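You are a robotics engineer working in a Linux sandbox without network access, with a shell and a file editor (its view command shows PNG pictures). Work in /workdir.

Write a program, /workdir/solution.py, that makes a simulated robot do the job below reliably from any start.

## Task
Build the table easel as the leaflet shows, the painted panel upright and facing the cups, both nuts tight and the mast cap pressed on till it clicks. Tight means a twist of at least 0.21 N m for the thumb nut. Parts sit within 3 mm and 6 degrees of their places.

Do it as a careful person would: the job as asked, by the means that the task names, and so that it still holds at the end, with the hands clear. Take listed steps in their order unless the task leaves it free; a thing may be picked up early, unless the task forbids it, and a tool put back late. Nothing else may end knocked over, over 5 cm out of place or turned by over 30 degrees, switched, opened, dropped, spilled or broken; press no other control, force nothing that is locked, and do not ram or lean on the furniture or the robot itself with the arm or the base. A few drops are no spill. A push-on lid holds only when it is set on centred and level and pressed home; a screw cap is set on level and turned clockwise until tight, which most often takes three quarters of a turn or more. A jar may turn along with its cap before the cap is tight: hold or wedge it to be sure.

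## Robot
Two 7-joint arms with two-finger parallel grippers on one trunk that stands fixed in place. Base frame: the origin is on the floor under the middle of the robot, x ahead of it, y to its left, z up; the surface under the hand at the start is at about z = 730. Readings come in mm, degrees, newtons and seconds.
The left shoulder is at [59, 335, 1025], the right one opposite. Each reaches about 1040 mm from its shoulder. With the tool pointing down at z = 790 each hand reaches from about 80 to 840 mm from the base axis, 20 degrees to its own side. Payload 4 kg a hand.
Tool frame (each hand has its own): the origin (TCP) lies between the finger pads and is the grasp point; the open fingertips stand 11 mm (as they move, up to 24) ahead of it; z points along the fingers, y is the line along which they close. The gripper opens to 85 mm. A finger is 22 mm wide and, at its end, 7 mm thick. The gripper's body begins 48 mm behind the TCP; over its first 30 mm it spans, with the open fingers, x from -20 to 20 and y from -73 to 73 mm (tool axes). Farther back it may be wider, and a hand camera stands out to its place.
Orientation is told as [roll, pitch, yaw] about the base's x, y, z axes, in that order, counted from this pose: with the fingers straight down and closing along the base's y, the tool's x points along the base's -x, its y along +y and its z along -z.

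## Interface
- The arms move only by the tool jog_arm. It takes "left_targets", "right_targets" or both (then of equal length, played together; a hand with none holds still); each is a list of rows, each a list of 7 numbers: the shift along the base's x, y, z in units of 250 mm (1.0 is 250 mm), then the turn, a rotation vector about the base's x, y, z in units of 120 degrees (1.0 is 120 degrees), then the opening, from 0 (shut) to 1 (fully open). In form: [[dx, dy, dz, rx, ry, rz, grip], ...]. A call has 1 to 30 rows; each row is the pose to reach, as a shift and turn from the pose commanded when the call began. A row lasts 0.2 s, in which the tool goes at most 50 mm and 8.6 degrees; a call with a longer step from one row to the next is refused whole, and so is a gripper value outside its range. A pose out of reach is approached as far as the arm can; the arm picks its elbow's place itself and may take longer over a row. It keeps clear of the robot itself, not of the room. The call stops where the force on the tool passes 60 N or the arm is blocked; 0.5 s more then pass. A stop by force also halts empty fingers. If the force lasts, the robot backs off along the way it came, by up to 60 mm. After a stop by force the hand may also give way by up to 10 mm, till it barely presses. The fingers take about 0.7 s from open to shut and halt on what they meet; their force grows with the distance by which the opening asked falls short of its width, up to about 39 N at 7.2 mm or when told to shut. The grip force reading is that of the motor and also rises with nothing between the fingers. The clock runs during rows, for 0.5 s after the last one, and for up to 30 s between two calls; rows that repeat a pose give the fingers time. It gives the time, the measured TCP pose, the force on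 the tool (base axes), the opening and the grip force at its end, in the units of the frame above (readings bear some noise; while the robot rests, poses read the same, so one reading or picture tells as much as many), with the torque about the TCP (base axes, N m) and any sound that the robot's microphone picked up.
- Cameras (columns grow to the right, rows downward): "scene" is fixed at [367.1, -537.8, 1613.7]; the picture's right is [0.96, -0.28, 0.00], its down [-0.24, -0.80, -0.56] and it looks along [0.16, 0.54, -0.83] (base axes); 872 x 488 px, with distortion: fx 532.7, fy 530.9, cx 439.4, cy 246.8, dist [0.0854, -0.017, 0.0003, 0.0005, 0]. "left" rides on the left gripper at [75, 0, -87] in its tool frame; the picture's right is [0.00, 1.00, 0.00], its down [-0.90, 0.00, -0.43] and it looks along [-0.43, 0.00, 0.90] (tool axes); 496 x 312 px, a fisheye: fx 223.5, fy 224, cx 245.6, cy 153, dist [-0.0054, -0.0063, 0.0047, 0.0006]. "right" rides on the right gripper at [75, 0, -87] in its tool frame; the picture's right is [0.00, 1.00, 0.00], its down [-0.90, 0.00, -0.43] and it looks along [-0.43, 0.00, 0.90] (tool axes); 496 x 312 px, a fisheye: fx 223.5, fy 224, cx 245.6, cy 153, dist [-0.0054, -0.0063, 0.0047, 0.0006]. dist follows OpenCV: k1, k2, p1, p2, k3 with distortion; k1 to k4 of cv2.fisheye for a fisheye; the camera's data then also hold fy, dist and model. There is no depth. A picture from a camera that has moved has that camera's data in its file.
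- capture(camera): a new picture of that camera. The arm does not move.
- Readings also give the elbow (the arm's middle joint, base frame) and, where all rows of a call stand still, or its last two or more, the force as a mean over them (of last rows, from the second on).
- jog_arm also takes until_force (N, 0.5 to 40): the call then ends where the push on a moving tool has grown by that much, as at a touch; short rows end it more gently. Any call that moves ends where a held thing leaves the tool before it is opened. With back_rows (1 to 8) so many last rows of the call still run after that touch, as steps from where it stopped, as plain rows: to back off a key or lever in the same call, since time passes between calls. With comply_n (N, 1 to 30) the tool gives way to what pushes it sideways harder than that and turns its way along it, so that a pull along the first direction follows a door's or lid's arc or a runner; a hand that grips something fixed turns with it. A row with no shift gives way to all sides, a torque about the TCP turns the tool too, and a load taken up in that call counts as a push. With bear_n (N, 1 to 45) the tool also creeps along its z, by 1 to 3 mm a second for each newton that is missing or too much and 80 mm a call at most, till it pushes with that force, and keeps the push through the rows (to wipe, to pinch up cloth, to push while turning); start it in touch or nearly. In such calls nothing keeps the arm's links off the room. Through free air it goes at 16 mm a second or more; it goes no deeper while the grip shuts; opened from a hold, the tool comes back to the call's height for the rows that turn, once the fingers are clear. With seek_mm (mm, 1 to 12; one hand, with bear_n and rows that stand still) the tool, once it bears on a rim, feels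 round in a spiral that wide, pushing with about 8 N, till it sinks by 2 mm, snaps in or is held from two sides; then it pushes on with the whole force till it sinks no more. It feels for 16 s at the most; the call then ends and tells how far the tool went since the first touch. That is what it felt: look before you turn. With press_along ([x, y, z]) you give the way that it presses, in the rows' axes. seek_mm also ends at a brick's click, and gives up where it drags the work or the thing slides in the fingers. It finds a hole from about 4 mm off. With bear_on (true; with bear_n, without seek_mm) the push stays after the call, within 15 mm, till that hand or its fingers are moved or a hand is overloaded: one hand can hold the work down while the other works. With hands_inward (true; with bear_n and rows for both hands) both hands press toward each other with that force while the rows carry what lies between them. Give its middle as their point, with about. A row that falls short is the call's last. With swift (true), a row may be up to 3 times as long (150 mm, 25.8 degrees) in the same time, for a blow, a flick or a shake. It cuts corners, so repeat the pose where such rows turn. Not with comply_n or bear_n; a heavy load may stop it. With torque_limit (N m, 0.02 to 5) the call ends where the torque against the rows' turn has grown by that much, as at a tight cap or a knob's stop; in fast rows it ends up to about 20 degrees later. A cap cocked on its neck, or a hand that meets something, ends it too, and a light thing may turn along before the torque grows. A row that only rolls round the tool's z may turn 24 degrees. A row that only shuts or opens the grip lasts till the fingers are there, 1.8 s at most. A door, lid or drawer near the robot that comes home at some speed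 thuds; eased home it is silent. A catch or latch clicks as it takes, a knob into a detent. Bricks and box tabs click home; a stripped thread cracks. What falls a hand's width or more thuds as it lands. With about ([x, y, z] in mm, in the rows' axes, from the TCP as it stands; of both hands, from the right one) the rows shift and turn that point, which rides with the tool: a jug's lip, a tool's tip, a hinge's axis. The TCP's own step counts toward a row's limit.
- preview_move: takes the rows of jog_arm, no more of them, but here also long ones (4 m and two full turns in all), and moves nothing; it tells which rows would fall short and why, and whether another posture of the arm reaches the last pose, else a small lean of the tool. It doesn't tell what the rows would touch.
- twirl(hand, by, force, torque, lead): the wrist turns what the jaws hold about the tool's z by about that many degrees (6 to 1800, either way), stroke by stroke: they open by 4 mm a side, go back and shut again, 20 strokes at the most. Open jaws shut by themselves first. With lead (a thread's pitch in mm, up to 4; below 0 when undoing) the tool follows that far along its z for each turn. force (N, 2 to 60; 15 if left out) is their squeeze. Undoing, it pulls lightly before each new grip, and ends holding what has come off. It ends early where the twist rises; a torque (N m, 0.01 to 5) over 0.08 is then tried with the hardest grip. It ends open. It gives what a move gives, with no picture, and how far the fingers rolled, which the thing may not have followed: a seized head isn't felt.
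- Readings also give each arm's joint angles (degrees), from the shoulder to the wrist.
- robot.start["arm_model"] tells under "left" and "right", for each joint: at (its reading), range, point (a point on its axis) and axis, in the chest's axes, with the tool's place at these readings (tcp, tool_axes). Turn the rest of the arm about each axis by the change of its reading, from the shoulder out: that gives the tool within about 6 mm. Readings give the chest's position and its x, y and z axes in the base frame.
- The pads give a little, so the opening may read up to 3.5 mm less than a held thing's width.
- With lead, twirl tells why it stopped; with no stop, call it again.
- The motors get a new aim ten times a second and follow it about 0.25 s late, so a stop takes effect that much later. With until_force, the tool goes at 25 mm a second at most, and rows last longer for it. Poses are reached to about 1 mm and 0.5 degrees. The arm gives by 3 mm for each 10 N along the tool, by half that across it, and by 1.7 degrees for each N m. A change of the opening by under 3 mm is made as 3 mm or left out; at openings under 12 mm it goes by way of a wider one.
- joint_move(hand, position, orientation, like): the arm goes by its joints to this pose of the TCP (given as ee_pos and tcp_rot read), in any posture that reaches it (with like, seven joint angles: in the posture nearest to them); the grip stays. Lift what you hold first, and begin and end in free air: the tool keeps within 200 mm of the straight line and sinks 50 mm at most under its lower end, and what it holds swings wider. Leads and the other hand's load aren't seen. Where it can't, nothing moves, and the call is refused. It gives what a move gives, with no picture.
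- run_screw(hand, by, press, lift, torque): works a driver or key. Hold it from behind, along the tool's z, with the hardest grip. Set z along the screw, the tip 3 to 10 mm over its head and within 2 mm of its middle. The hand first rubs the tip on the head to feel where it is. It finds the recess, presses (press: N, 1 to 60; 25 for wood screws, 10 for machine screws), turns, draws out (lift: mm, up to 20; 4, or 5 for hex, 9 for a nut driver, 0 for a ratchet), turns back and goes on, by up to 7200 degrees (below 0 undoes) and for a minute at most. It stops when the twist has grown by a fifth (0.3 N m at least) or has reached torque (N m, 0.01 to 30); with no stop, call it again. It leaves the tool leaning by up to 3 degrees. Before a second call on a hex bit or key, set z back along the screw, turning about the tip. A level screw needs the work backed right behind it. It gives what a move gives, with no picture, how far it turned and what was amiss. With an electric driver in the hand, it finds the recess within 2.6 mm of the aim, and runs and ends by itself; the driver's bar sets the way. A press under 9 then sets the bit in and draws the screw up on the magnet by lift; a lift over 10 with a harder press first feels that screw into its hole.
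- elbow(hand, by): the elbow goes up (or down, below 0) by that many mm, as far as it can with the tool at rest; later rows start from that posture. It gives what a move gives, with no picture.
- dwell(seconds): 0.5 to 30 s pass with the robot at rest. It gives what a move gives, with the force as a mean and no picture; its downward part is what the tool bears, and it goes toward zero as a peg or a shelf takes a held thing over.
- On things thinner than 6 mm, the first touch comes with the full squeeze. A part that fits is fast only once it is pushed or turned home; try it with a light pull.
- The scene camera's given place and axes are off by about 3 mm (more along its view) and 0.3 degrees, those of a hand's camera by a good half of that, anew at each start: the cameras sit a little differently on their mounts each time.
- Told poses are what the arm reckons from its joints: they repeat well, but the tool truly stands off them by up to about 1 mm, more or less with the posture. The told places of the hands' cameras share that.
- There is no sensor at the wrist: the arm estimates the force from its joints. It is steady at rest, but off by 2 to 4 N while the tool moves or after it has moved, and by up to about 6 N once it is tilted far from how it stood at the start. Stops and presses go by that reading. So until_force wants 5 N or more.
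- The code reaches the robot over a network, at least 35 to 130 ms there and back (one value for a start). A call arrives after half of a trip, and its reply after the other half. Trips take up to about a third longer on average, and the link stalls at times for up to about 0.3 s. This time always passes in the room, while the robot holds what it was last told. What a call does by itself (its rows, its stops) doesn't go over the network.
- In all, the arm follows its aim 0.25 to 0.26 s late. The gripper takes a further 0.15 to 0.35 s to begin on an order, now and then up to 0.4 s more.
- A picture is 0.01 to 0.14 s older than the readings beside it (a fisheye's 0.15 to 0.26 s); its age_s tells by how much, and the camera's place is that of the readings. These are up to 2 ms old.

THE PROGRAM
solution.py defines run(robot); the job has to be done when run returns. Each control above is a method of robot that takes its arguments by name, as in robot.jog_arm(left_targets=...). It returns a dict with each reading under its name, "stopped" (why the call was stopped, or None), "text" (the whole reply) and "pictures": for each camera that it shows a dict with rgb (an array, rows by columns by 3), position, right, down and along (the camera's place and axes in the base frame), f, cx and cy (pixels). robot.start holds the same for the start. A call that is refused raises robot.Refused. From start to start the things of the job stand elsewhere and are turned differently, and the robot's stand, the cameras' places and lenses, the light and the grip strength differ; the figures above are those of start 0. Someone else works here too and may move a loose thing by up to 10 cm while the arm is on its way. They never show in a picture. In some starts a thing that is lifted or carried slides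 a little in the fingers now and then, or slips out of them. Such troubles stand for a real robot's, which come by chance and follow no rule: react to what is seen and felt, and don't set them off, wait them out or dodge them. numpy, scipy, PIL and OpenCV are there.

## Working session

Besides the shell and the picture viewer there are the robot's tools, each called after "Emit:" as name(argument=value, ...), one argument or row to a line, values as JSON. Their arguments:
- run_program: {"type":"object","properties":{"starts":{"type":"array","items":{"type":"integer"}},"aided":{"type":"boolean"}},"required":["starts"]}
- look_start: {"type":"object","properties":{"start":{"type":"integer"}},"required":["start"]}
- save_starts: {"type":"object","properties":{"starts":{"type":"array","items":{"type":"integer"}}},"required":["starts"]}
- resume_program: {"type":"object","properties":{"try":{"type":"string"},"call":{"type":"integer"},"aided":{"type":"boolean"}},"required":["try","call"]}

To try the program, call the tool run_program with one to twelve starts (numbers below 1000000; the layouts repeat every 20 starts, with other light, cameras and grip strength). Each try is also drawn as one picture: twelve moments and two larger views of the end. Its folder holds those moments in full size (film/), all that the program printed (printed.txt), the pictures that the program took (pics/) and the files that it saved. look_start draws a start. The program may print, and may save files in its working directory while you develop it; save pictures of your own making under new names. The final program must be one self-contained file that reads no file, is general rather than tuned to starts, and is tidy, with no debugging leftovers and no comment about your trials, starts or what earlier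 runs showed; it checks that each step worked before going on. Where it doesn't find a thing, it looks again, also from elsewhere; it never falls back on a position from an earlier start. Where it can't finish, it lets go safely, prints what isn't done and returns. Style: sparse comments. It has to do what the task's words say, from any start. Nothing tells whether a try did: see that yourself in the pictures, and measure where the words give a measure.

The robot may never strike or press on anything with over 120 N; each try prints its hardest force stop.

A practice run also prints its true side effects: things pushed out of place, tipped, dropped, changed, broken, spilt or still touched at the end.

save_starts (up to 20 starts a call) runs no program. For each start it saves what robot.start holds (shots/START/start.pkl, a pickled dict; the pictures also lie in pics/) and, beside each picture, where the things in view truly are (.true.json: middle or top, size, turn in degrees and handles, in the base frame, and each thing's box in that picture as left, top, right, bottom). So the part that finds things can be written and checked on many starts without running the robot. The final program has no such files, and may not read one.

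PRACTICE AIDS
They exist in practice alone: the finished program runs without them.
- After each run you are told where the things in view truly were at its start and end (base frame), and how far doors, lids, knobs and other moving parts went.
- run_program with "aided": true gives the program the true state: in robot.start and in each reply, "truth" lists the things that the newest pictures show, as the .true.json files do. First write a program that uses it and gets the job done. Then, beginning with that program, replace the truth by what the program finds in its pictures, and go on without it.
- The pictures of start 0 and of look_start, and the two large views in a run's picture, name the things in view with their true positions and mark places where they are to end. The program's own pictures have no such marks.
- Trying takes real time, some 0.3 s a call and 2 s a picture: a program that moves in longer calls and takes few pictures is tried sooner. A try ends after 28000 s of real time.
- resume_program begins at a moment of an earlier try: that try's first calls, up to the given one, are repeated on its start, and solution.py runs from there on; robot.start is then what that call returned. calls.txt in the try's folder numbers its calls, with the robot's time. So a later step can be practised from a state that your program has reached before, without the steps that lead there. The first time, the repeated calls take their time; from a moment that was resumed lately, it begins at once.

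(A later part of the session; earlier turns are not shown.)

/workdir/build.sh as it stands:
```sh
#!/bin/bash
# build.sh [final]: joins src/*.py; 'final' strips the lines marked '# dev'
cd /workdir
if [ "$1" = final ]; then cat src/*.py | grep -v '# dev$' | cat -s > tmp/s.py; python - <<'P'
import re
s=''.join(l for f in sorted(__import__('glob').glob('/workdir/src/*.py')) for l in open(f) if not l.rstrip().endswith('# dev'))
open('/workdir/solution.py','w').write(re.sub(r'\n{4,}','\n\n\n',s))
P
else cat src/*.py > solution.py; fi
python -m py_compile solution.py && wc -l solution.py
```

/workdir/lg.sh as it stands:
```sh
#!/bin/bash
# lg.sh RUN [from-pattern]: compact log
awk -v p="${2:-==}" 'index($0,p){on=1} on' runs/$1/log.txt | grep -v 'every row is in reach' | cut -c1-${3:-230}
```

```bash
cd /workdir && for n in 9 18 19; do timeout 200 python t13.py $n 2>&1 | grep -B2 -A1 SHORT | grep -v "^$n " | cut -c1-210; echo; done; timeout 200 python t13.py 11 | grep rail | cut -c1-200
```

```text
   wrench left 0 300
plan ('nut', 1) left w26.7 [ 0.  0. 11.] c13.7 (z[-0.  -0.5 -0.9] x[-0.   0.9 -0.5] s653) (z[ 0.4 -0.4 -0.9] x[-0.6  0.6 -0.5] s533) (40.7, 40.7)
SHORT 1 2 [ -5.  62.   0.  25. -26. 109. -60.] [ 660.99  274.4  1019.12] 732.0000000000001
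   wrench left 0 300
--
   unwound right [-66.  39. -85.  74.  40.  99. 109.] [-44.  20. -29.  75.  10.  87. 136.] 3.8s (0.0, 0.0)
plan ('cup', 1) right w38 [ 0.  0. 18.] c8.6 (z[ 0.2  0.8 -0.5] x[-0.2  0.6  0.8] s558) (z[ 0.5  0.1 -0.9] x[-0.8 -0.2 -0.5] s606) (52, 52)

   wrench left 0 300
plan ('nut', 1) left w26.7 [0.  0.  8.5] c13.0 (z[ 0.6  0.1 -0.8] x[-0.8 -0.2 -0.6] s484) (z[-0.2 -0.2 -1. ] x[-0.7 -0.7  0.3] s664) (40.7, 40.7)
SHORT 1 2 [  0.  61. -54.  36.  39. 109. 157.] [ 629.55  192.01 1024.16] 731.5003731294064
   wrench left 0 300
--
plan ('cup', -1) right w38 [ 0.  0. 18.] c8.7 (z[ 0.1  0.1 -1. ] x[-1.  -0.3 -0.2] s643) (z[ 0.2  0.1 -1. ] x[-0.8 -0.5 -0.3] s542) (52, 52)
plan ('cup', 1) right w38 [ 0.  0. 18.] c7.3 (z[ 0.2 -0.  -1. ] x[-1.  -0.3 -0.1] s290) (z[ 0.1  0.1 -1. ] x[-0.9 -0.5 -0.1] s633) (52, 52)

   wrench left 0 300
plan ('mast', 0) left w22 [ 0.  0. 32.] c10.0 (z[-0.7  0.  -0.7] x[ 0.7  0.  -0.7] s631) (z[ 0.7  0.  -0.7] x[0.7 0.  0.7] s368) (36, 36)
SHORT 9 12 [  39.   12.    7.  139.  141.   34. -172.] [528.36 164.68 995.23] 277.4143733140596
   unwound left [  1.  19.  38.  77. -12.  88. 155.] [-44.  20. -29.  75.  10.  87. 136.] 4.4s (0.0, 0.0)
--
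plan ('cup', -1) left w38 [ 0.  0. 18.] c7.3 (z[ 0.1 -0.1 -1. ] x[-0.7  0.7 -0.1] s406) (z[ 0.1 -0.1 -1. ] x[-0.9  0.5 -0.1] s438) (52, 52)
plan ('cup', 1) right w38 [ 0.  0. 18.] c7.3 (z[ 0.2  0.2 -1. ] x[-0.8 -0.5 -0.2] s295) (z[ 0.1  0.1 -1. ] x[-0.9 -0.5 -0.1] s639) (52, 52)

plan ('rail', 0) left w22 [ 0.  0. 11.] c7.4 (z[ 0. -0. -1.] x[ 1. -0.  0.] s368) (z[1. 0. 0.] x[ 0. -1.  0.] s385) (36, 36)
```

```bash
cd /workdir
./build.sh && (timeout 280 python t10.py 5 2>&1 | tail -3 | cut -c1-300)
```

```text
2227 solution.py
5 1 22 s [(610, 56, 767, 0)] L [(764, 118, 731, 29)] cap [0] blk [(571, 427, 742, 0)] []
```

Emit:
run_program(
  starts=[1,4,15,0,3,8,9,14],
  aided=true,
)

```text
start 1: the program ran to its end; ended at 815 s after 349 calls; force stops 0; side effects: none; picture: runs/019_start1/film.png
truly, at the start (base frame, mm): easel upright middle [552.0, 240.0, 752.0], turned -90.0 degrees; thick washer middle [415.0, -135.0, 752.0], turned -90.0 degrees; white water cup middle [559.0, -340.0, 759.0], turned 136.0 degrees; easel upright middle [552.0, 296.0, 752.0], turned -90.0 degrees; thick washer middle [415.0, -185.0, 752.0], turned -90.0 degrees; white water cup middle [651.0, -141.0, 759.0], turned 17.0 degrees; dark peg middle [503.0, -125.0, 750.0], turned -90.0 degrees; dark peg middle [503.0, -177.0, 750.0], turned -90.0 degrees; dark peg middle [487.0, -229.0, 750.0], turned -90.0 degrees; grooved ledge middle [425.0, 55.0, 757.0], turned -90.0 degrees; easel cross rail middle [540.0, 360.0, 753.0], turned 0.0 degrees; short mast middle [462.0, 427.0, 749.0], turned -90.0 degrees; painted panel middle [648.0, -245.0, 817.0], turned -90.0 degrees; panel clamp middle [612.0, 495.0, 746.0], turned 111.0 degrees; thumb nut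 middle [454.0, -384.0, 742.0], turned -116.0 degrees; thumb nut middle [505.0, -270.0, 749.0], turned -13.0 degrees
truly, at the end (base frame, mm): easel upright middle [610.0, -35.0, 850.0], turned -92.0 degrees; thick washer middle [610.0, -35.0, 938.0], turned -81.0 degrees; white water cup middle [559.0, -340.0, 759.0], turned 136.0 degrees; easel upright middle [610.0, 145.0, 850.0], turned -93.0 degrees; thick washer middle [610.0, 145.0, 938.0], turned -35.0 degrees; white water cup middle [651.0, -141.0, 759.0], turned 17.0 degrees; dark peg middle [503.0, -126.0, 750.0], turned -87.0 degrees; dark peg middle [503.0, -178.0, 750.0], turned -87.0 degrees; dark peg middle [615.0, 55.0, 927.0], turned -90.0 degrees; grooved ledge middle [425.0, 55.0, 757.0], turned -90.0 degrees; easel cross rail middle [610.0, 55.0, 925.0], turned -90.0 degrees; short mast middle [610.0, 55.0, 958.0], turned -90.0 degrees; painted panel middle [647.0, -245.0, 817.0], turned -90.0 degrees; panel clamp middle [612.0, 498.0, 745.0], turned 108.0 degrees; thumb nut middle [610.0, 145.0, 947.0], turned 3.0 degrees; thumb nut middle [610.0, -35.0, 947.0], turned -7.0 degrees
Not done: there is no way to take the peg; still to fit: peg, ledge, panel, clamp, cap, cup

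start 4: the program ran to its end; ended at 869 s after 385 calls; force stops 0; side effects: none; picture: runs/019_start4/film.png
truly, at the start (base frame, mm): easel upright middle [452.0, 140.0, 752.0], turned -90.0 degrees; thick washer middle [315.0, -235.0, 752.0], turned -90.0 degrees; white water cup middle [364.0, -457.0, 759.0], turned 58.0 degrees; easel upright middle [452.0, 196.0, 752.0], turned -90.0 degrees; thick washer middle [315.0, -285.0, 752.0], turned -90.0 degrees; white water cup middle [551.0, -243.0, 759.0], turned -47.0 degrees; dark peg middle [403.0, -225.0, 750.0], turned -90.0 degrees; dark peg middle [403.0, -277.0, 750.0], turned -90.0 degrees; dark peg middle [387.0, -329.0, 750.0], turned -90.0 degrees; grooved ledge middle [277.0, -17.0, 757.0], turned -83.0 degrees; easel cross rail middle [395.0, 260.0, 753.0], turned -172.0 degrees; short mast middle [362.0, 327.0, 749.0], turned -90.0 degrees; painted panel middle [548.0, -345.0, 817.0], turned -90.0 degrees; panel clamp middle [527.0, 368.0, 749.0], turned 51.0 degrees; thumb nut middle [483.0, -208.0, 749.0], turned 128.0 degrees; thumb nut middle [462.0, -418.0, 749.0], turned 12.0 degrees
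truly, at the end (base frame, mm): easel upright middle [510.0, -135.0, 850.0], turned -93.0 degrees; thick washer middle [510.0, -135.0, 938.0], turned -176.0 degrees; white water cup middle [364.0, -457.0, 759.0], turned 58.0 degrees; easel upright middle [510.0, 45.0, 850.0], turned -93.0 degrees; thick washer middle [510.0, 45.0, 938.0], turned -84.0 degrees; white water cup middle [551.0, -243.0, 759.0], turned -47.0 degrees; dark peg middle [403.0, -226.0, 750.0], turned -87.0 degrees; dark peg middle [403.0, -278.0, 750.0], turned -87.0 degrees; dark peg middle [515.0, -45.0, 926.0], turned -89.0 degrees; grooved ledge middle [277.0, -17.0, 757.0], turned -83.0 degrees; easel cross rail middle [510.0, -45.0, 925.0], turned 90.0 degrees; short mast middle [510.0, -45.0, 958.0], turned -90.0 degrees; painted panel middle [547.0, -345.0, 817.0], turned -90.0 degrees; panel clamp middle [527.0, 368.0, 749.0], turned 51.0 degrees; thumb nut middle [510.0, -135.0, 947.0], turned 121.0 degrees; thumb nut middle [510.0, 45.0, 947.0], turned 34.0 degrees

start 15: the program ran to its end; ended at 951 s after 455 calls; force stops 0; side effects: none; picture: runs/019_start15/film.png
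truly, at the start (base frame, mm): easel upright middle [552.0, 240.0, 752.0], turned -90.0 degrees; thick washer middle [415.0, -135.0, 752.0], turned -90.0 degrees; white water cup middle [524.0, -357.0, 759.0], turned 96.0 degrees; easel upright middle [552.0, 296.0, 752.0], turned -90.0 degrees; thick washer middle [415.0, -185.0, 752.0], turned -90.0 degrees; white water cup middle [606.0, -277.0, 759.0], turned -83.0 degrees; dark peg middle [503.0, -125.0, 750.0], turned -90.0 degrees; dark peg middle [503.0, -177.0, 750.0], turned -90.0 degrees; dark peg middle [487.0, -229.0, 750.0], turned -90.0 degrees; grooved ledge middle [425.0, 91.0, 757.0], turned -74.0 degrees; easel cross rail middle [540.0, 360.0, 753.0], turned 0.0 degrees; short mast middle [462.0, 427.0, 749.0], turned -90.0 degrees; painted panel middle [649.0, -245.0, 817.0], turned -90.0 degrees; panel clamp middle [549.0, 499.0, 745.0], turned 94.0 degrees; thumb nut middle [366.0, -357.0, 742.0], turned -107.0 degrees; thumb nut middle [457.0, -340.0, 749.0], turned 25.0 degrees
truly, at the end (base frame, mm): easel upright middle [610.0, -35.0, 850.0], turned -92.0 degrees; thick washer middle [610.0, -35.0, 938.0], turned -85.0 degrees; white water cup middle [524.0, -357.0, 759.0], turned 96.0 degrees; easel upright middle [610.0, 145.0, 850.0], turned -93.0 degrees; white water cup middle [606.0, -277.0, 759.0], turned -83.0 degrees; dark peg middle [503.0, -126.0, 750.0], turned -87.0 degrees; dark peg middle [503.0, -178.0, 750.0], turned -87.0 degrees; dark peg middle [615.0, 56.0, 926.0], turned -89.0 degrees; grooved ledge middle [425.0, 91.0, 757.0], turned -74.0 degrees; easel cross rail middle [610.0, 56.0, 925.0], turned -90.0 degrees; short mast middle [610.0, 55.0, 958.0],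 turned -90.0 degrees; painted panel middle [647.0, -245.0, 817.0], turned -90.0 degrees; panel clamp middle [549.0, 501.0, 744.0], turned 90.0 degrees; thumb nut middle [610.0, 145.0, 947.0], turned 138.0 degrees; thumb nut middle [610.0, -35.0, 947.0], turned 16.0 degrees; mast cap middle [610.0, 55.0, 1003.0], turned -114.0 degrees
Not done: the nut is not seen in its place

start 0: the program ran to its end; ended at 809 s after 525 calls; force stops 0; side effects: none; picture: runs/019_start0/film.png
truly, at the start (base frame, mm): easel upright middle [602.0, 240.0, 752.0], turned -90.0 degrees; thick washer middle [465.0, -135.0, 752.0], turned -90.0 degrees; white water cup middle [576.0, -297.0, 759.0], turned 78.0 degrees; easel upright middle [602.0, 296.0, 752.0], turned -90.0 degrees; thick washer middle [465.0, -185.0, 752.0], turned -90.0 degrees; white water cup middle [789.0, -235.0, 747.0], turned -93.0 degrees; dark peg middle [553.0, -125.0, 750.0], turned -90.0 degrees; dark peg middle [553.0, -177.0, 750.0], turned -90.0 degrees; dark peg middle [537.0, -229.0, 750.0], turned -90.0 degrees; grooved ledge middle [474.0, 84.0, 757.0], turned -78.0 degrees; easel cross rail middle [590.0, 360.0, 753.0], turned 0.0 degrees; short mast middle [512.0, 427.0, 749.0], turned -90.0 degrees; painted panel middle [699.0, -245.0, 817.0], turned -90.0 degrees; panel clamp middle [618.0, 427.0, 753.0], turned -90.0 degrees; thumb nut middle [415.0, -255.0, 740.0], turned -131.0 degrees; thumb nut middle [510.0, -333.0, 749.0], turned 132.0 degrees
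truly, at the end (base frame, mm): easel upright middle [562.0, -38.0, 778.0], turned -86.0 degrees; thick washer middle [465.0, -135.0, 752.0], turned -90.0 degrees; white water cup middle [576.0, -297.0, 759.0], turned 78.0 degrees; easel upright middle [513.0, 136.0, 770.0], turned 26.0 degrees; thick washer middle [465.0, -185.0, 752.0], turned -90.0 degrees; white water cup middle [789.0, -235.0, 747.0], turned -93.0 degrees; dark peg middle [649.0, -2.0, 775.0], turned 95.0 degrees; dark peg middle [563.0, 155.0, 775.0], turned -15.0 degrees; dark peg middle [537.0, -230.0, 750.0], turned -93.0 degrees; grooved ledge middle [654.0, 53.0, 795.0], turned -87.0 degrees; easel cross rail middle [655.0, 50.0, 811.0], turned -90.0 degrees; short mast middle [512.0, 427.0, 749.0], turned -90.0 degrees; painted panel middle [697.0, -245.0, 817.0], turned -90.0 degrees; panel clamp middle [618.0, 427.0, 753.0], turned -90.0 degrees; thumb nut middle [414.0, -254.0, 740.0], turned -132.0 degrees; thumb nut middle [510.0, -333.0, 749.0], turned 132.0 degrees
Not done: there is no way to take the rail; still to fit: rail, washer, nut, mast, peg, panel, clamp, cap, cup

start 3: the program ran to its end; ended at 954 s after 534 calls; force stops 0; side effects: none; picture: runs/019_start3/film.png
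truly, at the start (base frame, mm): easel upright middle [502.0, 340.0, 752.0], turned -90.0 degrees; thick washer middle [365.0, -35.0, 752.0], turned -90.0 degrees; white water cup middle [471.0, -177.0, 759.0], turned 151.0 degrees; easel upright middle [502.0, 396.0, 752.0], turned -90.0 degrees; thick washer middle [365.0, -85.0, 752.0], turned -90.0 degrees; white water cup middle [545.0, -133.0, 759.0], turned 110.0 degrees; dark peg middle [453.0, -25.0, 750.0], turned -90.0 degrees; dark peg middle [453.0, -77.0, 750.0], turned -90.0 degrees; dark peg middle [437.0, -129.0, 750.0], turned -90.0 degrees; grooved ledge middle [375.0, 155.0, 757.0], turned -90.0 degrees; easel cross rail middle [490.0, 460.0, 753.0], turned 0.0 degrees; short mast middle [412.0, 527.0, 749.0], turned -90.0 degrees; painted panel middle [598.0, -145.0, 817.0], turned -90.0 degrees; panel clamp middle [556.0, 603.0, 743.0], turned 11.0 degrees; thumb nut middle [506.0, -236.0, 749.0], turned 113.0 degrees; thumb nut middle [326.0, -106.0, 749.0], turned 88.0 degrees
truly, at the end (base frame, mm): easel upright middle [583.0, 62.0, 850.0], turned -90.0 degrees; thick washer middle [584.0, 61.0, 938.0], turned -97.0 degrees; white water cup middle [504.0, -183.0, 759.0], turned 154.0 degrees; easel upright middle [575.0, 242.0, 850.0], turned -90.0 degrees; thick washer middle [576.0, 241.0, 938.0], turned -78.0 degrees; white water cup middle [576.0, -136.0, 759.0], turned 112.0 degrees; dark peg middle [584.0, 151.0, 926.0], turned -87.0 degrees; grooved ledge middle [572.0, 152.0, 818.0], turned -87.0 degrees; easel cross rail middle [579.0, 151.0, 925.0], turned -87.0 degrees; short mast middle [578.0, 151.0, 958.0], turned -87.0 degrees; painted panel middle [641.0, -145.0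, 817.0], turned -87.0 degrees; panel clamp middle [556.0, 600.0, 743.0], turned 12.0 degrees; thumb nut middle [575.0, 242.0, 947.0], turned -118.0 degrees; thumb nut middle [583.0, 62.0, 947.0], turned -12.0 degrees; mast cap middle [470.0, 646.0, 741.0], turned -179.0 degrees
Not done: crash; still to fit: panel, clamp, cap, cup

start 8: the program ran to its end; ended at 819 s after 448 calls; force stops 0; side effects: none; picture: runs/019_start8/film.png
truly, at the start (base frame, mm): easel upright middle [502.0, 190.0, 752.0], turned -90.0 degrees; thick washer middle [365.0, -185.0, 752.0], turned -90.0 degrees; white water cup middle [529.0, -286.0, 759.0], turned -130.0 degrees; easel upright middle [502.0, 246.0, 752.0], turned -90.0 degrees; thick washer middle [365.0, -235.0, 752.0], turned -90.0 degrees; white water cup middle [641.0, 8.0, 759.0], turned -177.0 degrees; dark peg middle [453.0, -175.0, 750.0], turned -90.0 degrees; dark peg middle [453.0, -227.0, 750.0], turned -90.0 degrees; dark peg middle [437.0, -279.0, 750.0], turned -90.0 degrees; grooved ledge middle [361.0, -45.0, 757.0], turned 95.0 degrees; easel cross rail middle [429.0, 324.0, 753.0], turned -6.0 degrees; short mast middle [412.0, 377.0, 749.0], turned -90.0 degrees; painted panel middle [598.0, -295.0, 817.0], turned -90.0 degrees; panel clamp middle [507.0, 442.0, 747.0], turned 61.0 degrees; thumb nut middle [480.0, -349.0, 749.0], turned 179.0 degrees; thumb nut middle [489.0, -416.0, 749.0], turned 137.0 degrees
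truly, at the end (base frame, mm): easel upright middle [560.0, -85.0, 850.0], turned -93.0 degrees; thick washer middle [560.0, -85.0, 938.0], turned -95.0 degrees; white water cup middle [529.0, -286.0, 759.0], turned -130.0 degrees; easel upright middle [560.0, 95.0, 850.0], turned -93.0 degrees; thick washer middle [560.0, 95.0, 938.0], turned -80.0 degrees; white water cup middle [354.0, 140.0, 759.0], turned -178.0 degrees; dark peg middle [558.0, -84.0, 799.0], turned -92.0 degrees; dark peg middle [557.0, 95.0, 799.0], turned -91.0 degrees; dark peg middle [565.0, 5.0, 926.0], turned -90.0 degrees; grooved ledge middle [553.0, 5.0, 818.0], turned -90.0 degrees; easel cross rail middle [560.0, 5.0, 925.0], turned -90.0 degrees; short mast middle [560.0, 5.0, 958.0], turned -90.0 degrees; painted panel middle [597.0, -295.0, 817.0], turned -90.0 degrees; panel clamp middle [507.0, 444.0, 746.0], turned 64.0 degrees; thumb nut middle [560.0, -85.0, 947.0], turned 173.0 degrees; thumb nut middle [560.0, 95.0, 947.0], turned 146.0 degrees
Not done: there is no way to take the peg; still to fit: peg, panel, clamp, cap, cup

start 9: the program ran to its end; ended at 898 s after 496 calls; force stops 0; side effects: none; picture: runs/019_start9/film.png
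truly, at the start (base frame, mm): easel upright middle [602.0, 340.0, 752.0], turned -90.0 degrees; thick washer middle [465.0, -35.0, 752.0], turned -90.0 degrees; white water cup middle [619.0, -315.0, 749.0], turned -5.0 degrees; easel upright middle [602.0, 396.0, 752.0], turned -90.0 degrees; thick washer middle [465.0, -85.0, 752.0], turned -90.0 degrees; white water cup middle [780.0, 41.0, 752.0], turned -86.0 degrees; dark peg middle [553.0, -25.0, 750.0], turned -90.0 degrees; dark peg middle [553.0, -77.0, 750.0], turned -90.0 degrees; dark peg middle [537.0, -129.0, 750.0], turned -90.0 degrees; grooved ledge middle [475.0, 155.0, 757.0], turned -90.0 degrees; easel cross rail middle [590.0, 460.0, 753.0], turned 0.0 degrees; short mast middle [512.0, 527.0, 749.0], turned -90.0 degrees; painted panel middle [698.0, -145.0, 817.0], turned -90.0 degrees; panel clamp middle [602.0, 583.0, 747.0], turned -24.0 degrees; thumb nut middle [541.0, -269.0, 749.0], turned 71.0 degrees; thumb nut middle [506.0, -189.0, 749.0], turned -64.0 degrees
truly, at the end (base frame, mm): easel upright middle [660.0, 65.0, 850.0], turned -92.0 degrees; thick washer middle [660.0, 65.0, 938.0], turned -90.0 degrees; white water cup middle [619.0, -315.0, 749.0], turned -5.0 degrees; easel upright middle [660.0, 245.0, 850.0], turned -93.0 degrees; thick washer middle [660.0, 245.0, 938.0], turned -80.0 degrees; white water cup middle [589.0, -203.0, 759.0], turned -143.0 degrees; dark peg middle [665.0, 154.0, 926.0], turned -90.0 degrees; grooved ledge middle [653.0, 155.0, 818.0], turned -90.0 degrees; easel cross rail middle [660.0, 155.0, 925.0], turned -90.0 degrees; short mast middle [660.0, 154.0, 958.0], turned -90.0 degrees; painted panel middle [697.0, -145.0, 817.0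], turned -90.0 degrees; panel clamp middle [603.0, 584.0, 746.0], turned -22.0 degrees; thumb nut middle [660.0, 245.0, 947.0], turned 96.0 degrees; thumb nut middle [660.0, 65.0, 947.0], turned -78.0 degrees; mast cap middle [440.0, 565.0, 753.0], turned 35.0 degrees
Not done: there is no way to take the peg; still to fit: peg, panel, clamp, cap, cup

start 14: the program ran to its end; ended at 554 s after 355 calls; force stops 0; side effects: none; picture: runs/019_start14/film.png
truly, at the start (base frame, mm): easel upright middle [652.0, 190.0, 752.0], turned -90.0 degrees; thick washer middle [515.0, -185.0, 752.0], turned -90.0 degrees; white water cup middle [608.0, -441.0, 753.0], turned 86.0 degrees; easel upright middle [652.0, 246.0, 752.0], turned -90.0 degrees; thick washer middle [515.0, -235.0, 752.0], turned -90.0 degrees; white water cup middle [842.0, -274.0, 747.0], turned 164.0 degrees; dark peg middle [603.0, -175.0, 750.0], turned -90.0 degrees; dark peg middle [603.0, -227.0, 750.0], turned -90.0 degrees; dark peg middle [587.0, -279.0, 750.0], turned -90.0 degrees; grooved ledge middle [485.0, 17.0, 757.0], turned -92.0 degrees; easel cross rail middle [544.0, 339.0, 753.0], turned 179.0 degrees; short mast middle [562.0, 377.0, 749.0], turned -90.0 degrees; painted panel middle [748.0, -295.0, 817.0], turned -90.0 degrees; panel clamp middle [762.0, 448.0, 743.0], turned -11.0 degrees; thumb nut middle [690.0, -270.0, 749.0], turned 146.0 degrees; thumb nut middle [466.0, -432.0, 740.0], turned 106.0 degrees
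truly, at the end (base frame, mm): easel upright middle [733.0, 103.0, 850.0], turned -91.0 degrees; thick washer middle [515.0, -185.0, 752.0], turned -90.0 degrees; white water cup middle [608.0, -442.0, 753.0], turned 86.0 degrees; easel upright middle [732.0, -77.0, 850.0], turned -91.0 degrees; thick washer middle [515.0, -235.0, 752.0], turned -90.0 degrees; white water cup middle [842.0, -274.0, 747.0], turned 164.0 degrees; dark peg middle [727.0, -77.0, 800.0], turned -92.0 degrees; dark peg middle [729.0, 103.0, 800.0], turned -89.0 degrees; dark peg middle [587.0, -280.0, 750.0], turned -93.0 degrees; grooved ledge middle [485.0, 16.0, 757.0], turned -92.0 degrees; easel cross rail middle [544.0, 339.0, 753.0], turned 179.0 degrees; short mast middle [562.0, 377.0, 749.0], turned -90.0 degrees; painted panel middle [747.0, -295.0, 817.0], turned -90.0 degrees; panel clamp middle [762.0, 448.0, 743.0], turned -11.0 degrees; thumb nut middle [690.0, -270.0, 749.0], turned 146.0 degrees; thumb nut middle [466.0, -432.0, 740.0], turned 106.0 degrees
Not done: there is no way to take the ledge; still to fit: ledge, rail, washer, nut, mast, peg, panel, clamp, cap, cup
```

```bash
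cd /workdir; ./lg.sh 019_start8 "('ledge'" 220 | grep -v -E '^   (turn|miss|travel|grip)' | head -120
```

```text
== ('ledge', 0) t=173.4 cpu=36 mem=173
plan ('ledge', 0) right w50 [-7.  0. 10.] c7.0 (z[ 0.  -0.1 -1. ] x[ 0.1 -1.   0.1] s448) (z[ 0.   0.1 -1. ] x[0.  1.  0.1] s588) (64, 64)
183 take #[36] ledge m0.77 e[-0.1  0.5  0.1] t1/0 [-0.5  1.2  0.1  0.4 -0.1  0. ]
196 sight #[37] ledge m0.72 e[-0.1 -0.2 -0.3] t10/10 upright m0.00 e[-0.4 -0.4 -0.1] t0/0 upright m0.62 e[-1.  -0.5  0. ] t0/0 hold [ 0.6 -0.   0.3  0.   0.4 -0.1] site [-1.5  0.   0.   0.   0.   0.3]
198 sight #[38] ledge m0.65 e[ 0.2 -0.   0.4] t10/11 upright m0.00 e[-0.9  0.  -0.1] t0/0 upright m0.51 e[-0.3  0.2  0. ] t0/0 hold [ 0.2 -0.2  0.2  0.  -0.2  0. ] site [ 0.2  0.6  0.   0.   0.  -0.4]
   landed True 0.5 0.5 [-2.   0.6 -0.1] [-0.25 -0.3   0.11]
   peck 0.0 0.0 sunk 3.5 [-1.6 -1.1  0.9] [-0.04 -0.26  0.18]
   drawn 3.6 [-1.5  0.1 -2.3] [-0.08 -0.21  0.08]
214 angled #[39] ledge m0.69 e[-0.1 -0.4  0.1] t4/4 False [11.31 12.9 ] [-0.4 -1.1 -1.2] [ 0.25 -0.22 -0.05]
   home False left -0.3 off [ 0.   0.3 -0. ] [-1.8  0.6  0.5] [-0.27 -0.07  0.15]
222 done #[40] ledge m0.67 e[-0.6 -0.   0.5] t0/1 [-0.2  0.9 -0.  -0.2  0.1 -0.2]
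== ('rail', 0) t=221.7 cpu=39 mem=173
228 inspect #[41] rail m0.72 e[0.7 0.1 0.9] t1/0
plan ('rail', 0) left w26 [ 0.  0. 11.] c5.3 (z[ 0. -0. -1.] x[-1.   0.1 -0. ] s374) (z[ 0.  0. -1.] x[0. 1. 0.] s641) (40, 40)
232 not there #[42] rail m0.00 e[-17.3  65.1   0.9] t1/0
rail (0.78, 0.79, 453, 237, 752, 0, True)
236 recover #[43, 44] rail m0.86 e[ 0.7  0.3 -0.1] t0/0
plan ('rail', 0) left w26 [ 0.  0. 11.] c5.3 (z[ 0. -0. -1.] x[-1.   0.1 -0. ] s410) (z[-0. -0. -1.] x[ 0.  1. -0.] s641) (40, 40)
240 take #[45] rail m0.86 e[ 0.8  0.3 -0.1] t0/0 [ 0.1 -0.   0.  -0.   0.   0.2]
255 sight #[46] rail m0.68 e[ 0.8 -0.3 -0.3] t0/0 upright m0.00 e[-0.   1.  -0.1] t0/0 upright m0.00 e[0.6 1.  0. ] t0/0 hold [-0.6 -0.  -0.4 -0.  -0.4  0.1] site [ 0.6  0.6 -0.   0.   0.  -0. ]
256 sight #[47] rail m0.76 e[ 0.2  0.4 -0.2] t0/0 upright m0.00 e[ 0.3  0.7 -0. ] t0/0 upright m0.46 e[0.8 0.5 0. ] t0/0 hold [ 0.1 -0.1  0.1 -0.   0.2  0. ] site [ 0.3 -0.5  0.   0.   0.   0. ]
   home False left 0.0 off [-0.3 -0.4 -0. ] [0.2 0.9 4.3] [-0.19  0.28  0.13]
265 done #[48] rail m0.73 e[-0.1  0.7  0. ] t0/0 [-0.6  0.1 -0.  -0.1  0.  -0. ]
== ('washer', -1) t=265.0 cpu=42 mem=173
plan ('washer', -1) right w22 [0. 0. 2.] c31.6 (z[ 0.1  0.  -1. ] x[-1.  -0.3 -0.1] s304) (z[ 0.1  0.  -1. ] x[-1.  -0.3 -0.1] s573) (36, 36)
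275 take #[49] washer m0.60 e[-0.1  0.1 -0.9] t0/0 [-0.7  0.4 -0.1 -0.  -0.  -0. ]
284 sight #[50] washer m0.01 e[-0.3  0.1 -1. ] t0/0 upright m0.59 e[ 0.   0.6 -0. ] t0/0 hold [-0.3  0.2 -0.1 -0.  -0.2  0. ] site [-0.2 -0.4 -0.   0.   0.   0. ]
286 sight #[51] washer m0.02 e[-0.1 -0.3 -1. ] t0/1 upright m0.67 e[ 0.5  0.4 -0. ] t0/0 hold [-0.2 -0.3 -0.1  0.1  0.  -0. ] site [ 0.5 -0.1 -0.   0.   0.   0. ]
   home False left -0.8 off [0.5 0.7 0. ] [ 0.   0.2 -0.8] [ 0.03 -0.13 -0.07]
293 done #[52] washer m0.22 e[ 0.3 -0.2 -0. ] t0/0 [ 0.2  0.4  0.  -0.  -0.   0.1]
302 again #[53] washer m0.46 e[ 0.7  0.2 -0. ] t0/0
== ('washer', 1) t=302.0 cpu=44 mem=173
plan ('washer', 1) right w22 [0. 0. 2.] c31.6 (z[ 0.1  0.  -1. ] x[-1.  -0.3 -0.1] s285) (z[ 0.1  0.1 -1. ] x[-0.9 -0.5 -0.1] s666) (36, 36)
312 take #[54] washer m0.61 e[ 0.  -0.3 -0.1] t0/0 [-0.8 -0.1 -0.1  0.  -0.  -0. ]
321 sight #[55] washer m0.07 e[ 0.3 -0.2 -0.3] t0/0 upright m0.59 e[0.9 0.3 0. ] t0/0 hold [ 0.  -0.2  0.1  0.  -0.2 -0. ] site [-0.7 -0.2 -0.   0.   0.   0. ]
323 sight #[56] washer m0.06 e[ 0.1 -0.5  0.1] t0/0 upright m0.63 e[1.3 0.3 0. ] t0/0 hold [-0.2 -0.2 -0.1  0.   0.1  0. ] site [0.  0.2 0.  0.  0.  0. ]
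   home False left -1.3 off [ 0.4 -0.3  0. ] [-1.5  0.   0. ] [-0.22 -0.16 -0.12]
330 done #[57] washer m0.26 e[ 0.  -0.2 -0. ] t0/0 [-0.7  0.4 -0.1  0.  -0.  -0. ]
== ('nut', -1) t=330.2 cpu=45 mem=173
342 inspect #[58] nut m0.76 e[ 0.6  0.3 -0.1] t0/0
plan ('nut', -1) right w26.7 [0.  0.  8.5] c13.2 (z[ 0.1  0.  -1. ] x[-1.  -0.2 -0.1] s384) (z[ 0.1  0.  -1. ] x[-1.  -0.3 -0.1] s578) (40.7, 40.7)
345 take #[59] nut m0.77 e[ 0.5 -0.1 -0.1] t0/0 [-0.2 -0.5 -0.   0.  -0.  -0. ]
354 sight #[60] nut m0.69 e[ 0.7 -0.1  0.4] t0/0 upright m0.60 e[ 0.   0.  -0.1] t0/0 hold [ 0.  -0.2  0.   0.1  0.1 -0. ] site [-0.7 -0.4 -0.   0.   0.   0. ]
355 sight #[61] nut m0.71 e[0.7 0.3 0.6] t0/0 upright m0.69 e[ 0.4  0.2 -0. ] t0/0 hold [-0.3  0.  -0.3 -0.1 -0.   0. ] site [0.6 0.3 0.1 0.  0.  0. ]
   home False left 0.7 off [ 0.4 -0.   0. ] [-1.5 -0.6  4.6] [ 0.01 -0.02  0.24]
363 done #[62] nut m0.75 e[0.9 0.5 0. ] t0/0 [0.8 0.1 0.  0.  0.  0.1]
   wrench right 0 300
   STOP stopped in row 3 (right hand): the torque grew by the amount asked; the commanded pose is now the measured one []
   STOP stopped in row 3 (right hand): the torque grew by the amount asked; the commanded pose is now the measured one []
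   STOP stopped in row 6 (right hand): the torque grew by the amount asked; the commanded pose is now the measured one []
   STOP stopped in row 8 (right hand): the torque grew by the amount asked; the commanded pose is now the measured one []
   STOP stopped in row 5 (right hand): the torque grew by the amount asked; the commanded pose is now the measured one []
   STOP stopped in row 7 (right hand): the torque grew by the amount asked; the commanded pose is now the measured one []
   STOP stopped in row 2 (right hand): the torque grew by the amount asked; the commanded pose is now the measured one []
   STOP stopped in row 2 (right hand): the torque grew by the amount asked; the commanded pose is now the measured one []
      yaw [('ght', -91.0, 850.0), ('nut', 175.0, 947.0)] 0.0
      twirl {'by': 40, 'force': 60, 'torque': 0.25} 542 [('ght', -93.0, 850.0), ('nut', 173.0, 947.0)] ['fingers rolled: 11.0', 'strokes: 2', 'stopped: the twist at the wrist rose to the torque asked for'] 968.1
544 tight #[63] nut m0.43 e[ 0.9  0.5 -0. ] t0/0 2464.2857142857138
== ('nut', 1) t=544.2 cpu=48 mem=173
   unwound right [  3.  19.  41.  77. -13.  88. 156.] [-43.  20. -28.  75.   9.  88. 136.] 3.9s (0.4472135954999579, 0.19999999999616758)
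555 inspect #[64] nut m0.69 e[ 0.3 -0.1  1.2] t3/0
plan ('nut', 1) right w26.7 [0.  0.  8.5] c13.2 (z[ 0.1 -0.  -1. ] x[-1.  -0.3 -0.1] s393) (z[ 0.1  0.1 -1. ] x[-0.9 -0.5 -0.1] s669) (40.7, 40.7)
559 take #[65] nut m0.74 e[-0.   0.2  1.2] t3/0 [-0.4  0.3 -0.1 -0.2 -0.2  0. ]
570 sight #[66] nut m0.67 e[-0.4 -0.4  1.3] t0/1 upright m0.54 e[ 0.1  0.4 -0. ] t0/0 hold [ 0.1  0.1 -0.   0.   0.6 -0. ] site [-0.9  0.2 -0.   0.   0.   0. ]
572 sight #[67] nut m0.70 e[-0.3  0.   0.9] t0/1 upright m0.64 e[1.  0.8 0. ] t0/0 hold [-0.4 -0.2 -0.2 -0.1 -0.2  0. ] site [1.3 0.8 0.  0.  0.  0. ]
   home False left 1.8 off [-0.  -0.6  0. ] [-0.9 -0.4  3.8] [-0.31 -0.13  0.13]
582 done #[68] nut m0.79 e[-0.4  0.5  0.1] t0/0 [-1.2 -0.8  0.   0.   0.  -0.1]
   wrench left 0 300
   STOP stopped in row 13 (left hand): the torque grew by the amount asked; the commanded pose is now the measured one []
   STOP stopped in row 2 (left hand): the torque grew by the amount asked; the commanded pose is now the measured one []
   STOP stopped in row 3 (left hand): the torque grew by the amount asked; the commanded pose is now the measured one []
      yaw [('ght', -93.0, 850.0), ('nut', 146.0, 947.0)] 0.0
      twirl {'by': 40, 'force': 60, 'torque': 0.25} 733 [('ght', -93.0, 850.0), ('nut', 146.0, 947.0)] ['fingers rolled: 2.0', 'strokes: 2', 'stopped: the twist at the wrist rose to the torque asked for'] 967.4
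736 tight #[69] nut m0.28 e[-0.4  0.5  0. ] t0/0 2164.285714285714
== ('mast', 0) t=736.0 cpu=51 mem=173
   unwound left [-66.  45. -94.  74.  46. 104. 104.] [-44.  20. -29.  75.   9.  88. 136.] 3.8s (0.3000000000000303, 0.22360677504447465)
plan ('mast', 0) left w22 [ 0.  0. 32.] c8.7 (z[-0.4  0.  -0.9] x[-0.9 -0.   0.4] s493) (z[ 0.9 -0.  -0.4] x[-0.4 -0.  -0.9] s389) (36, 36)
746 take #[70] mast m0.82 e[0.3 0.6 0.2] t90/90 [-0.1  0.6 -0.  -0.   0.1  0.3]
759 sight #[71] mast m0.63 e[ 0.1 -0.5  0.2] t17/17 rail m0.78 e[ 0.  -0.5  0. ] t0/0 hold [-0.1 -0.  -0.1 -0.   0.1  0.1] site [ 0.5 -0.  -0.   0.2  0.   0.2]
761 sight #[72] mast m0.63 e[ 0.3 -0.3  0.5] t17/17 rail m0.73 e[ 0.5 -0.4  0.2] t0/0 hold [-0.1 -0.2 -0.1  0.   0.  -0.1] site [ 0.5  0.1  0.1 -0.   0.   0. ]
   landed True 1.5 1.5 [0.9 1.  1.5] [0.01 0.33 0.08]
   drawn 1.0 [2.5 0.2 0.7] [-0.03  0.26  0.23]
773 angled #[73] mast m0.68 e[ 0.4 -0.2  0.5] t0/0 False [7.67 7.67] [0.6 1.7 0.2] [-0.14  0.24 -0.16]
   home False left 0.3 off [ 0.4 -0.1 -0. ] [-0.6  2.4  3.7] [ 0.    0.35 -0.09]
777 done #[74] mast m0.71 e[ 0.9 -0.5  0.2] t0/0 [ 0.7  0.2  0.1 -0.  -0.   0. ]
== ('peg', 0) t=777.3 cpu=54 mem=173
plan ('peg', 0) right w15.2 [ 0.  0. -9.] c14.0 (z[-0. -0. -1.] x[-1. -0.  0.] s404) (z[-0.   0.3 -1. ] x[-1. -0.  0.] s634) (29.2, 29.2)
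785 take #[75] peg m0.81 e[-0.2  0.3  0.2] t90/90 [-0.6 -0.5 -0.   0.   0.  -2.5]
795 sight #[76] peg m0.74 e[-0.  -0.1 -0.2] t90/90 rail m0.82 e[ 0.3 -0.6  0.1] t0/0 hold [ 0.1  0.2 -0.  -0.   0.2  0.3] site [-0.5 -0.1 -0.1 -0.   0.  -0.1]
797 sight #[77] peg m0.73 e[ 0.3 -0.   0.1] t90/90 rail m0.74 e[ 0.2 -0.1  0.1] t0/0 hold [ 0.2 -0.1  0.2  0.  -0.1 -0.1] site [-0.1  0.4 -0.  -0.2  0.  -0. ]
801 probe #[78] peg m0.55 e[ 0.1  0.4 -0. ] t90/90 rail m0.70 e[ 0.2 -0.1  0.1] t0/0 False depth 10.8 of 10.8/11.0 [-0.6 -0.3  0.1]
802 probe #[79] peg m0.59 e[-0.6 -0.2  0.5] t90/90 rail m0.69 e[ 0.2 -0.1  0.1] t0/0 False depth 16.5 of 16.5/17.0 [-0.1  0.2 -0.9]
   shoved 16.5 False (18.926552520420604, 0.3707969092939042) [ 1.8 -0.2 -0.7]
   STOP stopped in row 2 (right hand): the held thing left the tool; the commanded pose is now the measured one []
blocked
   unwound right [ 13.  49. -49.  32.  24.  98. 140.] [-44.  20. -29.  75.   9.  87. 136.] 3.3s (0.5916079783099424, 0.24487766449325135)
END 819.1 ['there is no way to take the peg; still to fit: peg, panel, clamp, cap, cup']
```

```bash
cd /workdir && ./lg.sh 019_start0 "('ledge'" 200 | grep -v -E '^   (turn|miss|travel|grip)' | head -90
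```

```text
== ('ledge', 0) t=132.6 cpu=31 mem=172
plan ('ledge', 0) left w50 [-7.  0. 10.] c7.0 (z[-0.   0.1 -1. ] x[-0.2  1.   0.1] s520) (z[-0.   0.1 -1. ] x[-0.   1.   0.1] s687) (64, 64)
146 take #[32] ledge m0.73 e[ 0.4  0.  -0.1] t0/0 [-0.1  0.4 -0.  -0.1  0.1  0.2]
154 sight #[33] ledge m0.70 e[ 0.2  0.6 -0.4] t10/10 upright m0.00 e[-0.1 -0.1 -0.1] t0/0 upright m0.65 e[-1.3 -0.2 -0. ] t0/0 hold [ 0.4 -0.1  0.3  0.   0.2  0.1] site [-1.7 -0.4 -0.   0.   0.   0.4]
   moved ledge 147 187 413 4 [ 0.6  1.5 -3.9  2.9 -0.1  0.1]
155 sight #[34] ledge m0.56 e[-0.2  1.7 -4.3] t11/11 upright m0.00 e[-0.9  0.4 -0. ] t0/0 upright m0.41 e[-0.5  0.5  0. ] t0/0 hold [ 1.3  0.1  3.8 -0.2  2.7  0.2] site [ 0.2  0.7  0.   0.   0.  -0.6]
   landed False 3.6 6.0 [1.2 0.5 3. ] [0.37 0.06 0.08]
   peck 0.0 0.4 sunk 2.9 [1.4 0.2 0.8] [0.28 0.19 0.13]
   drawn 2.6 [ 0.3  0.6 -1.2] [0.03 0.05 0.05]
   moved ledge 161 188 391 39 [-0.2 -1.2  0.9  4.4 -0.1  0.5]
171 angled #[35] ledge m0.69 e[ 0.2  1.  -3.6] t6/6 False [19.23  4.28] [0.4 0.6 1.9] [ 0.3  -0.08  0.12]
173 sight #[36] ledge m0.61 e[ 0.8 -0.6 -3.2] t10/10 upright m0.00 e[-0.5  0.6 -0. ] t0/0 upright m0.50 e[0.  0.8 0. ] t0/0 hold [-0.6  0.2 -0.7 -0.   0.8 -0.2] site [ 0.5  0.3  0.   0.   0.  -0.1]
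   landed True 4.0 4.0 [-0.7  0.1 -0.6] [0.   0.02 0.15]
   peck 0.0 -1.1 sunk 0.2 [-1.1  0.4 -1.7] [-0.17 -0.16  0.06]
   peck 0.6 0.4 sunk -0.1 [-1.4  0.8 -0.2] [ 0.   -0.23  0.06]
   peck -0.6 -1.7 sunk 1.0 [-0.3  2.   0.4] [-0.5  -0.06  0.14]
   peck 1.2 0.1 sunk 1.3 [-1.5  0.9 -0.5] [-0.36 -0.25  0.05]
   peck 1.8 0.3 sunk 1.4 [-1.6  1.6  0. ] [-0.56 -0.21  0.16]
   peck 0.6 -0.2 sunk 1.6 [-0.4  0.9  0.8] [-0.13 -0.04  0.04]
   peck 2.4 2.0 sunk 1.6 [0.9 0.3 0.1] [-0.06  0.09  0.08]
   peck 0.0 -1.1 sunk 1.5 [ 0.8  0.7 -0.6] [-0.06  0.12 -0.02]
   peck 1.5 0.1 sunk 1.4 [ 0.   0.  -0.3] [-0.21 -0.03  0.19]
   peck 0.9 -0.0 sunk 1.5 [ 1.2 -1.9 -0.5] [0.33 0.09 0.11]
   peck 2.1 1.1 sunk 1.7 [ 0.9 -2.8  0. ] [0.44 0.08 0.17]
   peck 0.3 -0.7 sunk 1.6 [ 0.2 -2.4  0. ] [0.37 0.02 0.19]
   peck 2.9 1.9 sunk 1.6 [ 0.7 -1.3 -0.5] [0.16 0.05 0.13]
   peck -0.5 -0.6 sunk 3.3 [ 0.8 -0.8 -1.9] [0.29 0.03 0.09]
   drawn 2.5 [ 0.8 -0.8 -2.8] [0.08 0.16 0.15]
228 angled #[37] ledge m0.61 e[ 0.4 -0.4 -3.3] t4/4 False [15.27 15.69] [ 0.2  0.4 -2.4] [-0.03  0.05  0.15]
   home True left 20.7 off [ 2.3  1.5 -0. ] [ 0.9  0.7 -3.8] [ 0.49 -0.5  -0.04]
   moved base 101 160 338 17 [-2.5 -2.8  0.  -0.   0.  -0.4]
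236 sight #[38] ledge m0.68 e[ 0.4  0.1 -4. ] t9/9 upright m0.00 e[-0.6  0.7 -0. ] t0/0 upright m0.53 e[0.1 0.7 0. ] t0/0 hold [ 0.5 -0.   0.3 -0.1  0.3  0.1] site [-2.6 -3.2  0.   0.   0.  -0.3]
   landed False 3.9 6.0 [ 1.7 -0.6  0.6] [0.51 0.34 0.1 ]
   peck 0.0 -1.1 sunk 1.6 [ 1.3  0.4 -1.1] [0.06 0.13 0.03]
   peck 0.6 -0.5 sunk 3.4 [1.1 0.6 0.5] [-0.13  0.15  0.13]
   drawn 3.7 [ 0.1  0.6 -1.2] [-0.13  0.02  0.06]
252 angled #[39] ledge m0.62 e[-0.1 -0.3 -3.1] t4/4 False [14.42 16.14] [ 0.   1.  -2.2] [-0.15 -0.07 -0.01]
   home True left 15.8 off [ 1.3  1.6 -0. ] [ 0.5  1.  -1.2] [ 0.3  -0.33  0.14]
261 sight #[40] ledge m0.66 e[ 0.1  0.2 -2.9] t10/10 upright m0.00 e[-0.   0.3  0. ] t0/0 upright m0.49 e[-0.6  0.2  0.1] t0/0 hold [ 0.7  0.1  0.3 -0.   0.8  0. ] site [ 0.1 -1.5  0.1  0.   0.  -0.2]
   landed False 3.5 6.0 [-0.8  0.4  1.5] [ 0.39 -0.1   0.15]
   peck 0.0 -0.4 sunk 4.0 [ 0.8 -0.5 -0.6] [-0.07  0.06  0.03]
   drawn 3.0 [ 0.6  0.4 -3.6] [-0.07  0.06 -0.03]
274 angled #[41] ledge m0.65 e[ 0.3  0.3 -3.3] t4/4 False [15.76 15.3 ] [-0.5 -0.2 -2.8] [-0.05 -0.05  0.14]
   home True left 16.9 off [ 1.7  1.3 -0. ] [ 0.5  2.2 -2.6] [ 0.23 -0.04  0.07]
283 sight #[42] ledge m0.67 e[ 0.3 -0.5 -3.1] t9/9 upright m0.00 e[-0.2  1.3  0. ] t0/0 upright m0.42 e[-0.1  1.1  0.1] t0/0 hold [ 0.3  0.1  0.2  0.  -0.2 -0. ] site [-0.7 -1.   0.   0.   0.  -0.2]
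   landed True 4.1 4.0 [-0.4 -0.4 -0.5] [-0.03 -0.02  0.18]
   peck 0.0 -1.0 sunk 4.2 [0.9 0.7 1.5] [-0.34 -0.07  0.19]
   drawn 3.1 [ 0.5  1.1 -1.2] [-0.29  0.05  0.02]
297 angled #[43] ledge m0.61 e[ 0.2 -0.2 -4.1] t4/6 False [ 9.85 12.79] [0.3 0.  2.6] [-0.26 -0.02  0.06]
   home True left 99.1 off [ 1.4  0.2 -0. ] [-0.5 -0.7 -0.8] [ 0.06 -0.14  0.02]
300 sight #[44] ledge m0.62 e[ 0.7  0.5 -4.5] t9/10 upright m0.00 e[-0.7  1.  -0. ] t0/0 upright m0.47 e[0.  0.9 0. ] t0/0 hold [ 0.3 -0.2  0.5 -0.1 -1.3 -0.2] site [-0.1  0.  -0.   0.   0.  -0. ]
misfit
   moved ledge 192 206 422 14 [ 0.   0.4 -0.1 -3.1 -0.8  0.1]
306 stage #[45] ledge m0.74 e[-0.6  0.2 -4. ] t1/2
313 inspect #[46] ledge m0.83 e[ 0.4  0.3 -0.1] t0/0
   moved peg 6 27 114 1 [-4.5  2.1 -0.1 -0.  -0.1 -0.2]
325 review #[47, 48] base m0.64 upright m0.72 e[-1.6  0.6 -0.1] t0/0 upright m0.70 e[-1.  -0.1 -0.1] t0/0 peg m0.27 e[ 0.4  2.4 -0.1] t90/93 peg m0.30 e[ 3.9  0.2 -0.1] t90/93
plan ('ledge', 0) left w50 [-7.  0. 10.] c7.7 (z[-0.   0.1 -1. ] x[-0.2  1.   0.1] s520) (z[ 0.   0.1 -1. ] x[0.  1.  0.1] s684) (64, 64)
335 take #[49] ledge m0.71 e[-0.6  0.4 -0.2] t0/0 [-0.9  0.1 -0.  -0.2  0.1 -0.1]
343 sight #[50] ledge m0.75 e[ 0.3  0.6 -1.2] t10/10 upright m0.00 e[-1.4  0.3 -0. ] t0/0 upright m0.65 e[-1.8 -0.  -0. ] t0/0 hold [ 0.2 -0.   0.1  0.   0.3 -0. ] site [-0.2 -0.4  0.1  0.   0.   0.4]
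345 sight #[51] ledge m0.62 e[-0.3  0.5 -0.8] t10/10 upright m0.00 e[-1.3  0.5 -0. ] t0/0 upright m0.48 e[-0.5  0.6 -0. ] t0/0 hold [ 0.4  0.1  0.3  0.  -0.   0.1] site [ 1.   0.6 -0.   0.   0.  -0.6]
   landed True 1.2 1.2 [-0.3  0.3 -1.9] [ 0.1  -0.02  0.18]
   peck 0.0 -0.3 sunk 3.3 [ 0.3  1.7 -2.3] [-0.17 -0.05  0.19]
   drawn 3.1 [-1.1  1.8 -5.4] [-0.17 -0.24 -0.02]
361 angled #[52] ledge m0.62 e[ 0.2  1.1 -0.7] t4/4 False [12.59 13.19] [-1.5  0.  -2.8] [-0.03 -0.19  0.28]
   home True left 58.8 off [ 0.8 -0.9 -0. ] [-0.1 -0.3 -3.8] [-0.09 -0.06  0.15]
   moved upright -16 13 168 0 [-0.   0.9  0.  -0.5 -0.  -0.1]
367 sight #[53] ledge m0.61 e[-0.4  0.5 -0.3] t10/11 upright m0.00 e[ -7.6  -0.5 -20. ] t0/7 upright m0.32 e[ -4.2   0.3 -20. ] t1/4 hold [ 0.5  0.2 -0.  -0.   1.6 -0.1] site [-0.4  1.2 -0.   0.   0. 
   landed True 3.1 3.1 [-0.4  0.3 -1.9] [ 0.04 -0.09  0.08]
   peck 0.0 -0.9 sunk 4.3 [-1.5  0.4  1. ] [0.29 0.   0.11]
   drawn 2.7 [-1.1 -0.8 -2.2] [0.31 0.   0.11]
   moved ledge 113 182 386 30 [ 0.4  0.2 -0.   5.6 -0.   0.4]
380 angled #[54] ledge m0.65 e[-0.2  1.6 -0.7] t6/6 True [17.04  2.68] [ 0.5  1.2 -3.6] [-0.26  0.    0.05]
382 sight #[55] ledge m0.66 e[ 0.1  0.3 -0.6] t8/8 upright m0.00 e[ -3.4  -1.2 -20. ] t0/7 upright m0.24 e[ -5.   -0.6 -20. ] t0/7 hold [-0.2 -0.  -0.1  0.1 -0.3 -0.1] site [-0.4  0.   0.   0.   0.   
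   landed False 5.6 6.0 [ 0.3  1.1 -1. ] [-0.25 -0.14  0.2 ]
   peck 0.0 0.8 sunk 6.7 [ 0.4  0.7 -2.8] [-0.13  0.1   0.16]
   drawn 3.0 [ 0.3  1.  -3.6] [-0.23 -0.06  0.06]
   moved ledge 115 163 381 4 [-0.1 -0.2  0.1 -0.6  0.   0. ]
395 angled #[56] ledge m0.64 e[-0.3  0.3 -1.2] t4/4 False [20.42 20.41] [-1.   0.3 -1.4] [-0.04 -0.25 -0.01]
   home True left 80.9 off [ 0.1  0.5 -0. ] [ 0.2  0.8 -4. ] [-0.11 -0.04  0.14]
399 sight #[57] ledge m0.65 e[ 0.6  0.4 -1.1] t10/11 upright m0.00 e[ -6.1  -1.3 -20. ] t0/7 upright m0.28 e[ -4.2  -0.4 -20. ] t0/7 hold [ 0.2 -0.1  0.1  0.1  0.1 -0.2] site [ 0.3  0.6 -0.   0.   0. 
   landed False 6.0 6.0 [ 0.2  2.6 -3.4] [-0.35  0.13  0.21]
   peck 0.0 -0.8 sunk 6.2 [ 0.9  2.  -2.2] [-0.22  0.12  0.19]
   drawn 2.8 [-0.2  0.  -2.1] [-0.05 -0.03  0.12]
   moved ledge 121 166 381 3 [-0.   0.1 -0.1  0.3 -0.   0. ]
412 angled #[58] ledge m0.62 e[-0.  -0.  -0.8] t4/5 False [19.61 18.45] [-1.   0.5 -1.4] [-0.07 -0.32  0.19]
   home True left 77.0 off [ 0.4 -0.1  0. ] [ 1.4  1.9 -3.1] [-0.25  0.18  0.14]
416 sight #[59] ledge m0.68 e[ 0.6  0.7 -1.6] t10/12 upright m0.00 e[ -5.9  -1.4 -20. ] t0/8 upright m0.24 e[ -4.9  -0.4 -20. ] t0/7 hold [-0.1 -0.2 -0.2 -0.   0.5 -0.1] site [ 0.7 -0.   0.   0.   0. 
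   landed False 4.4 6.0 [ 0.4  0.2 -2.2] [0.14 0.08 0.14]
   peck 0.0 1.0 sunk 6.8 [ 1.7 -0.9 -3.3] [0.2  0.32 0.31]
```

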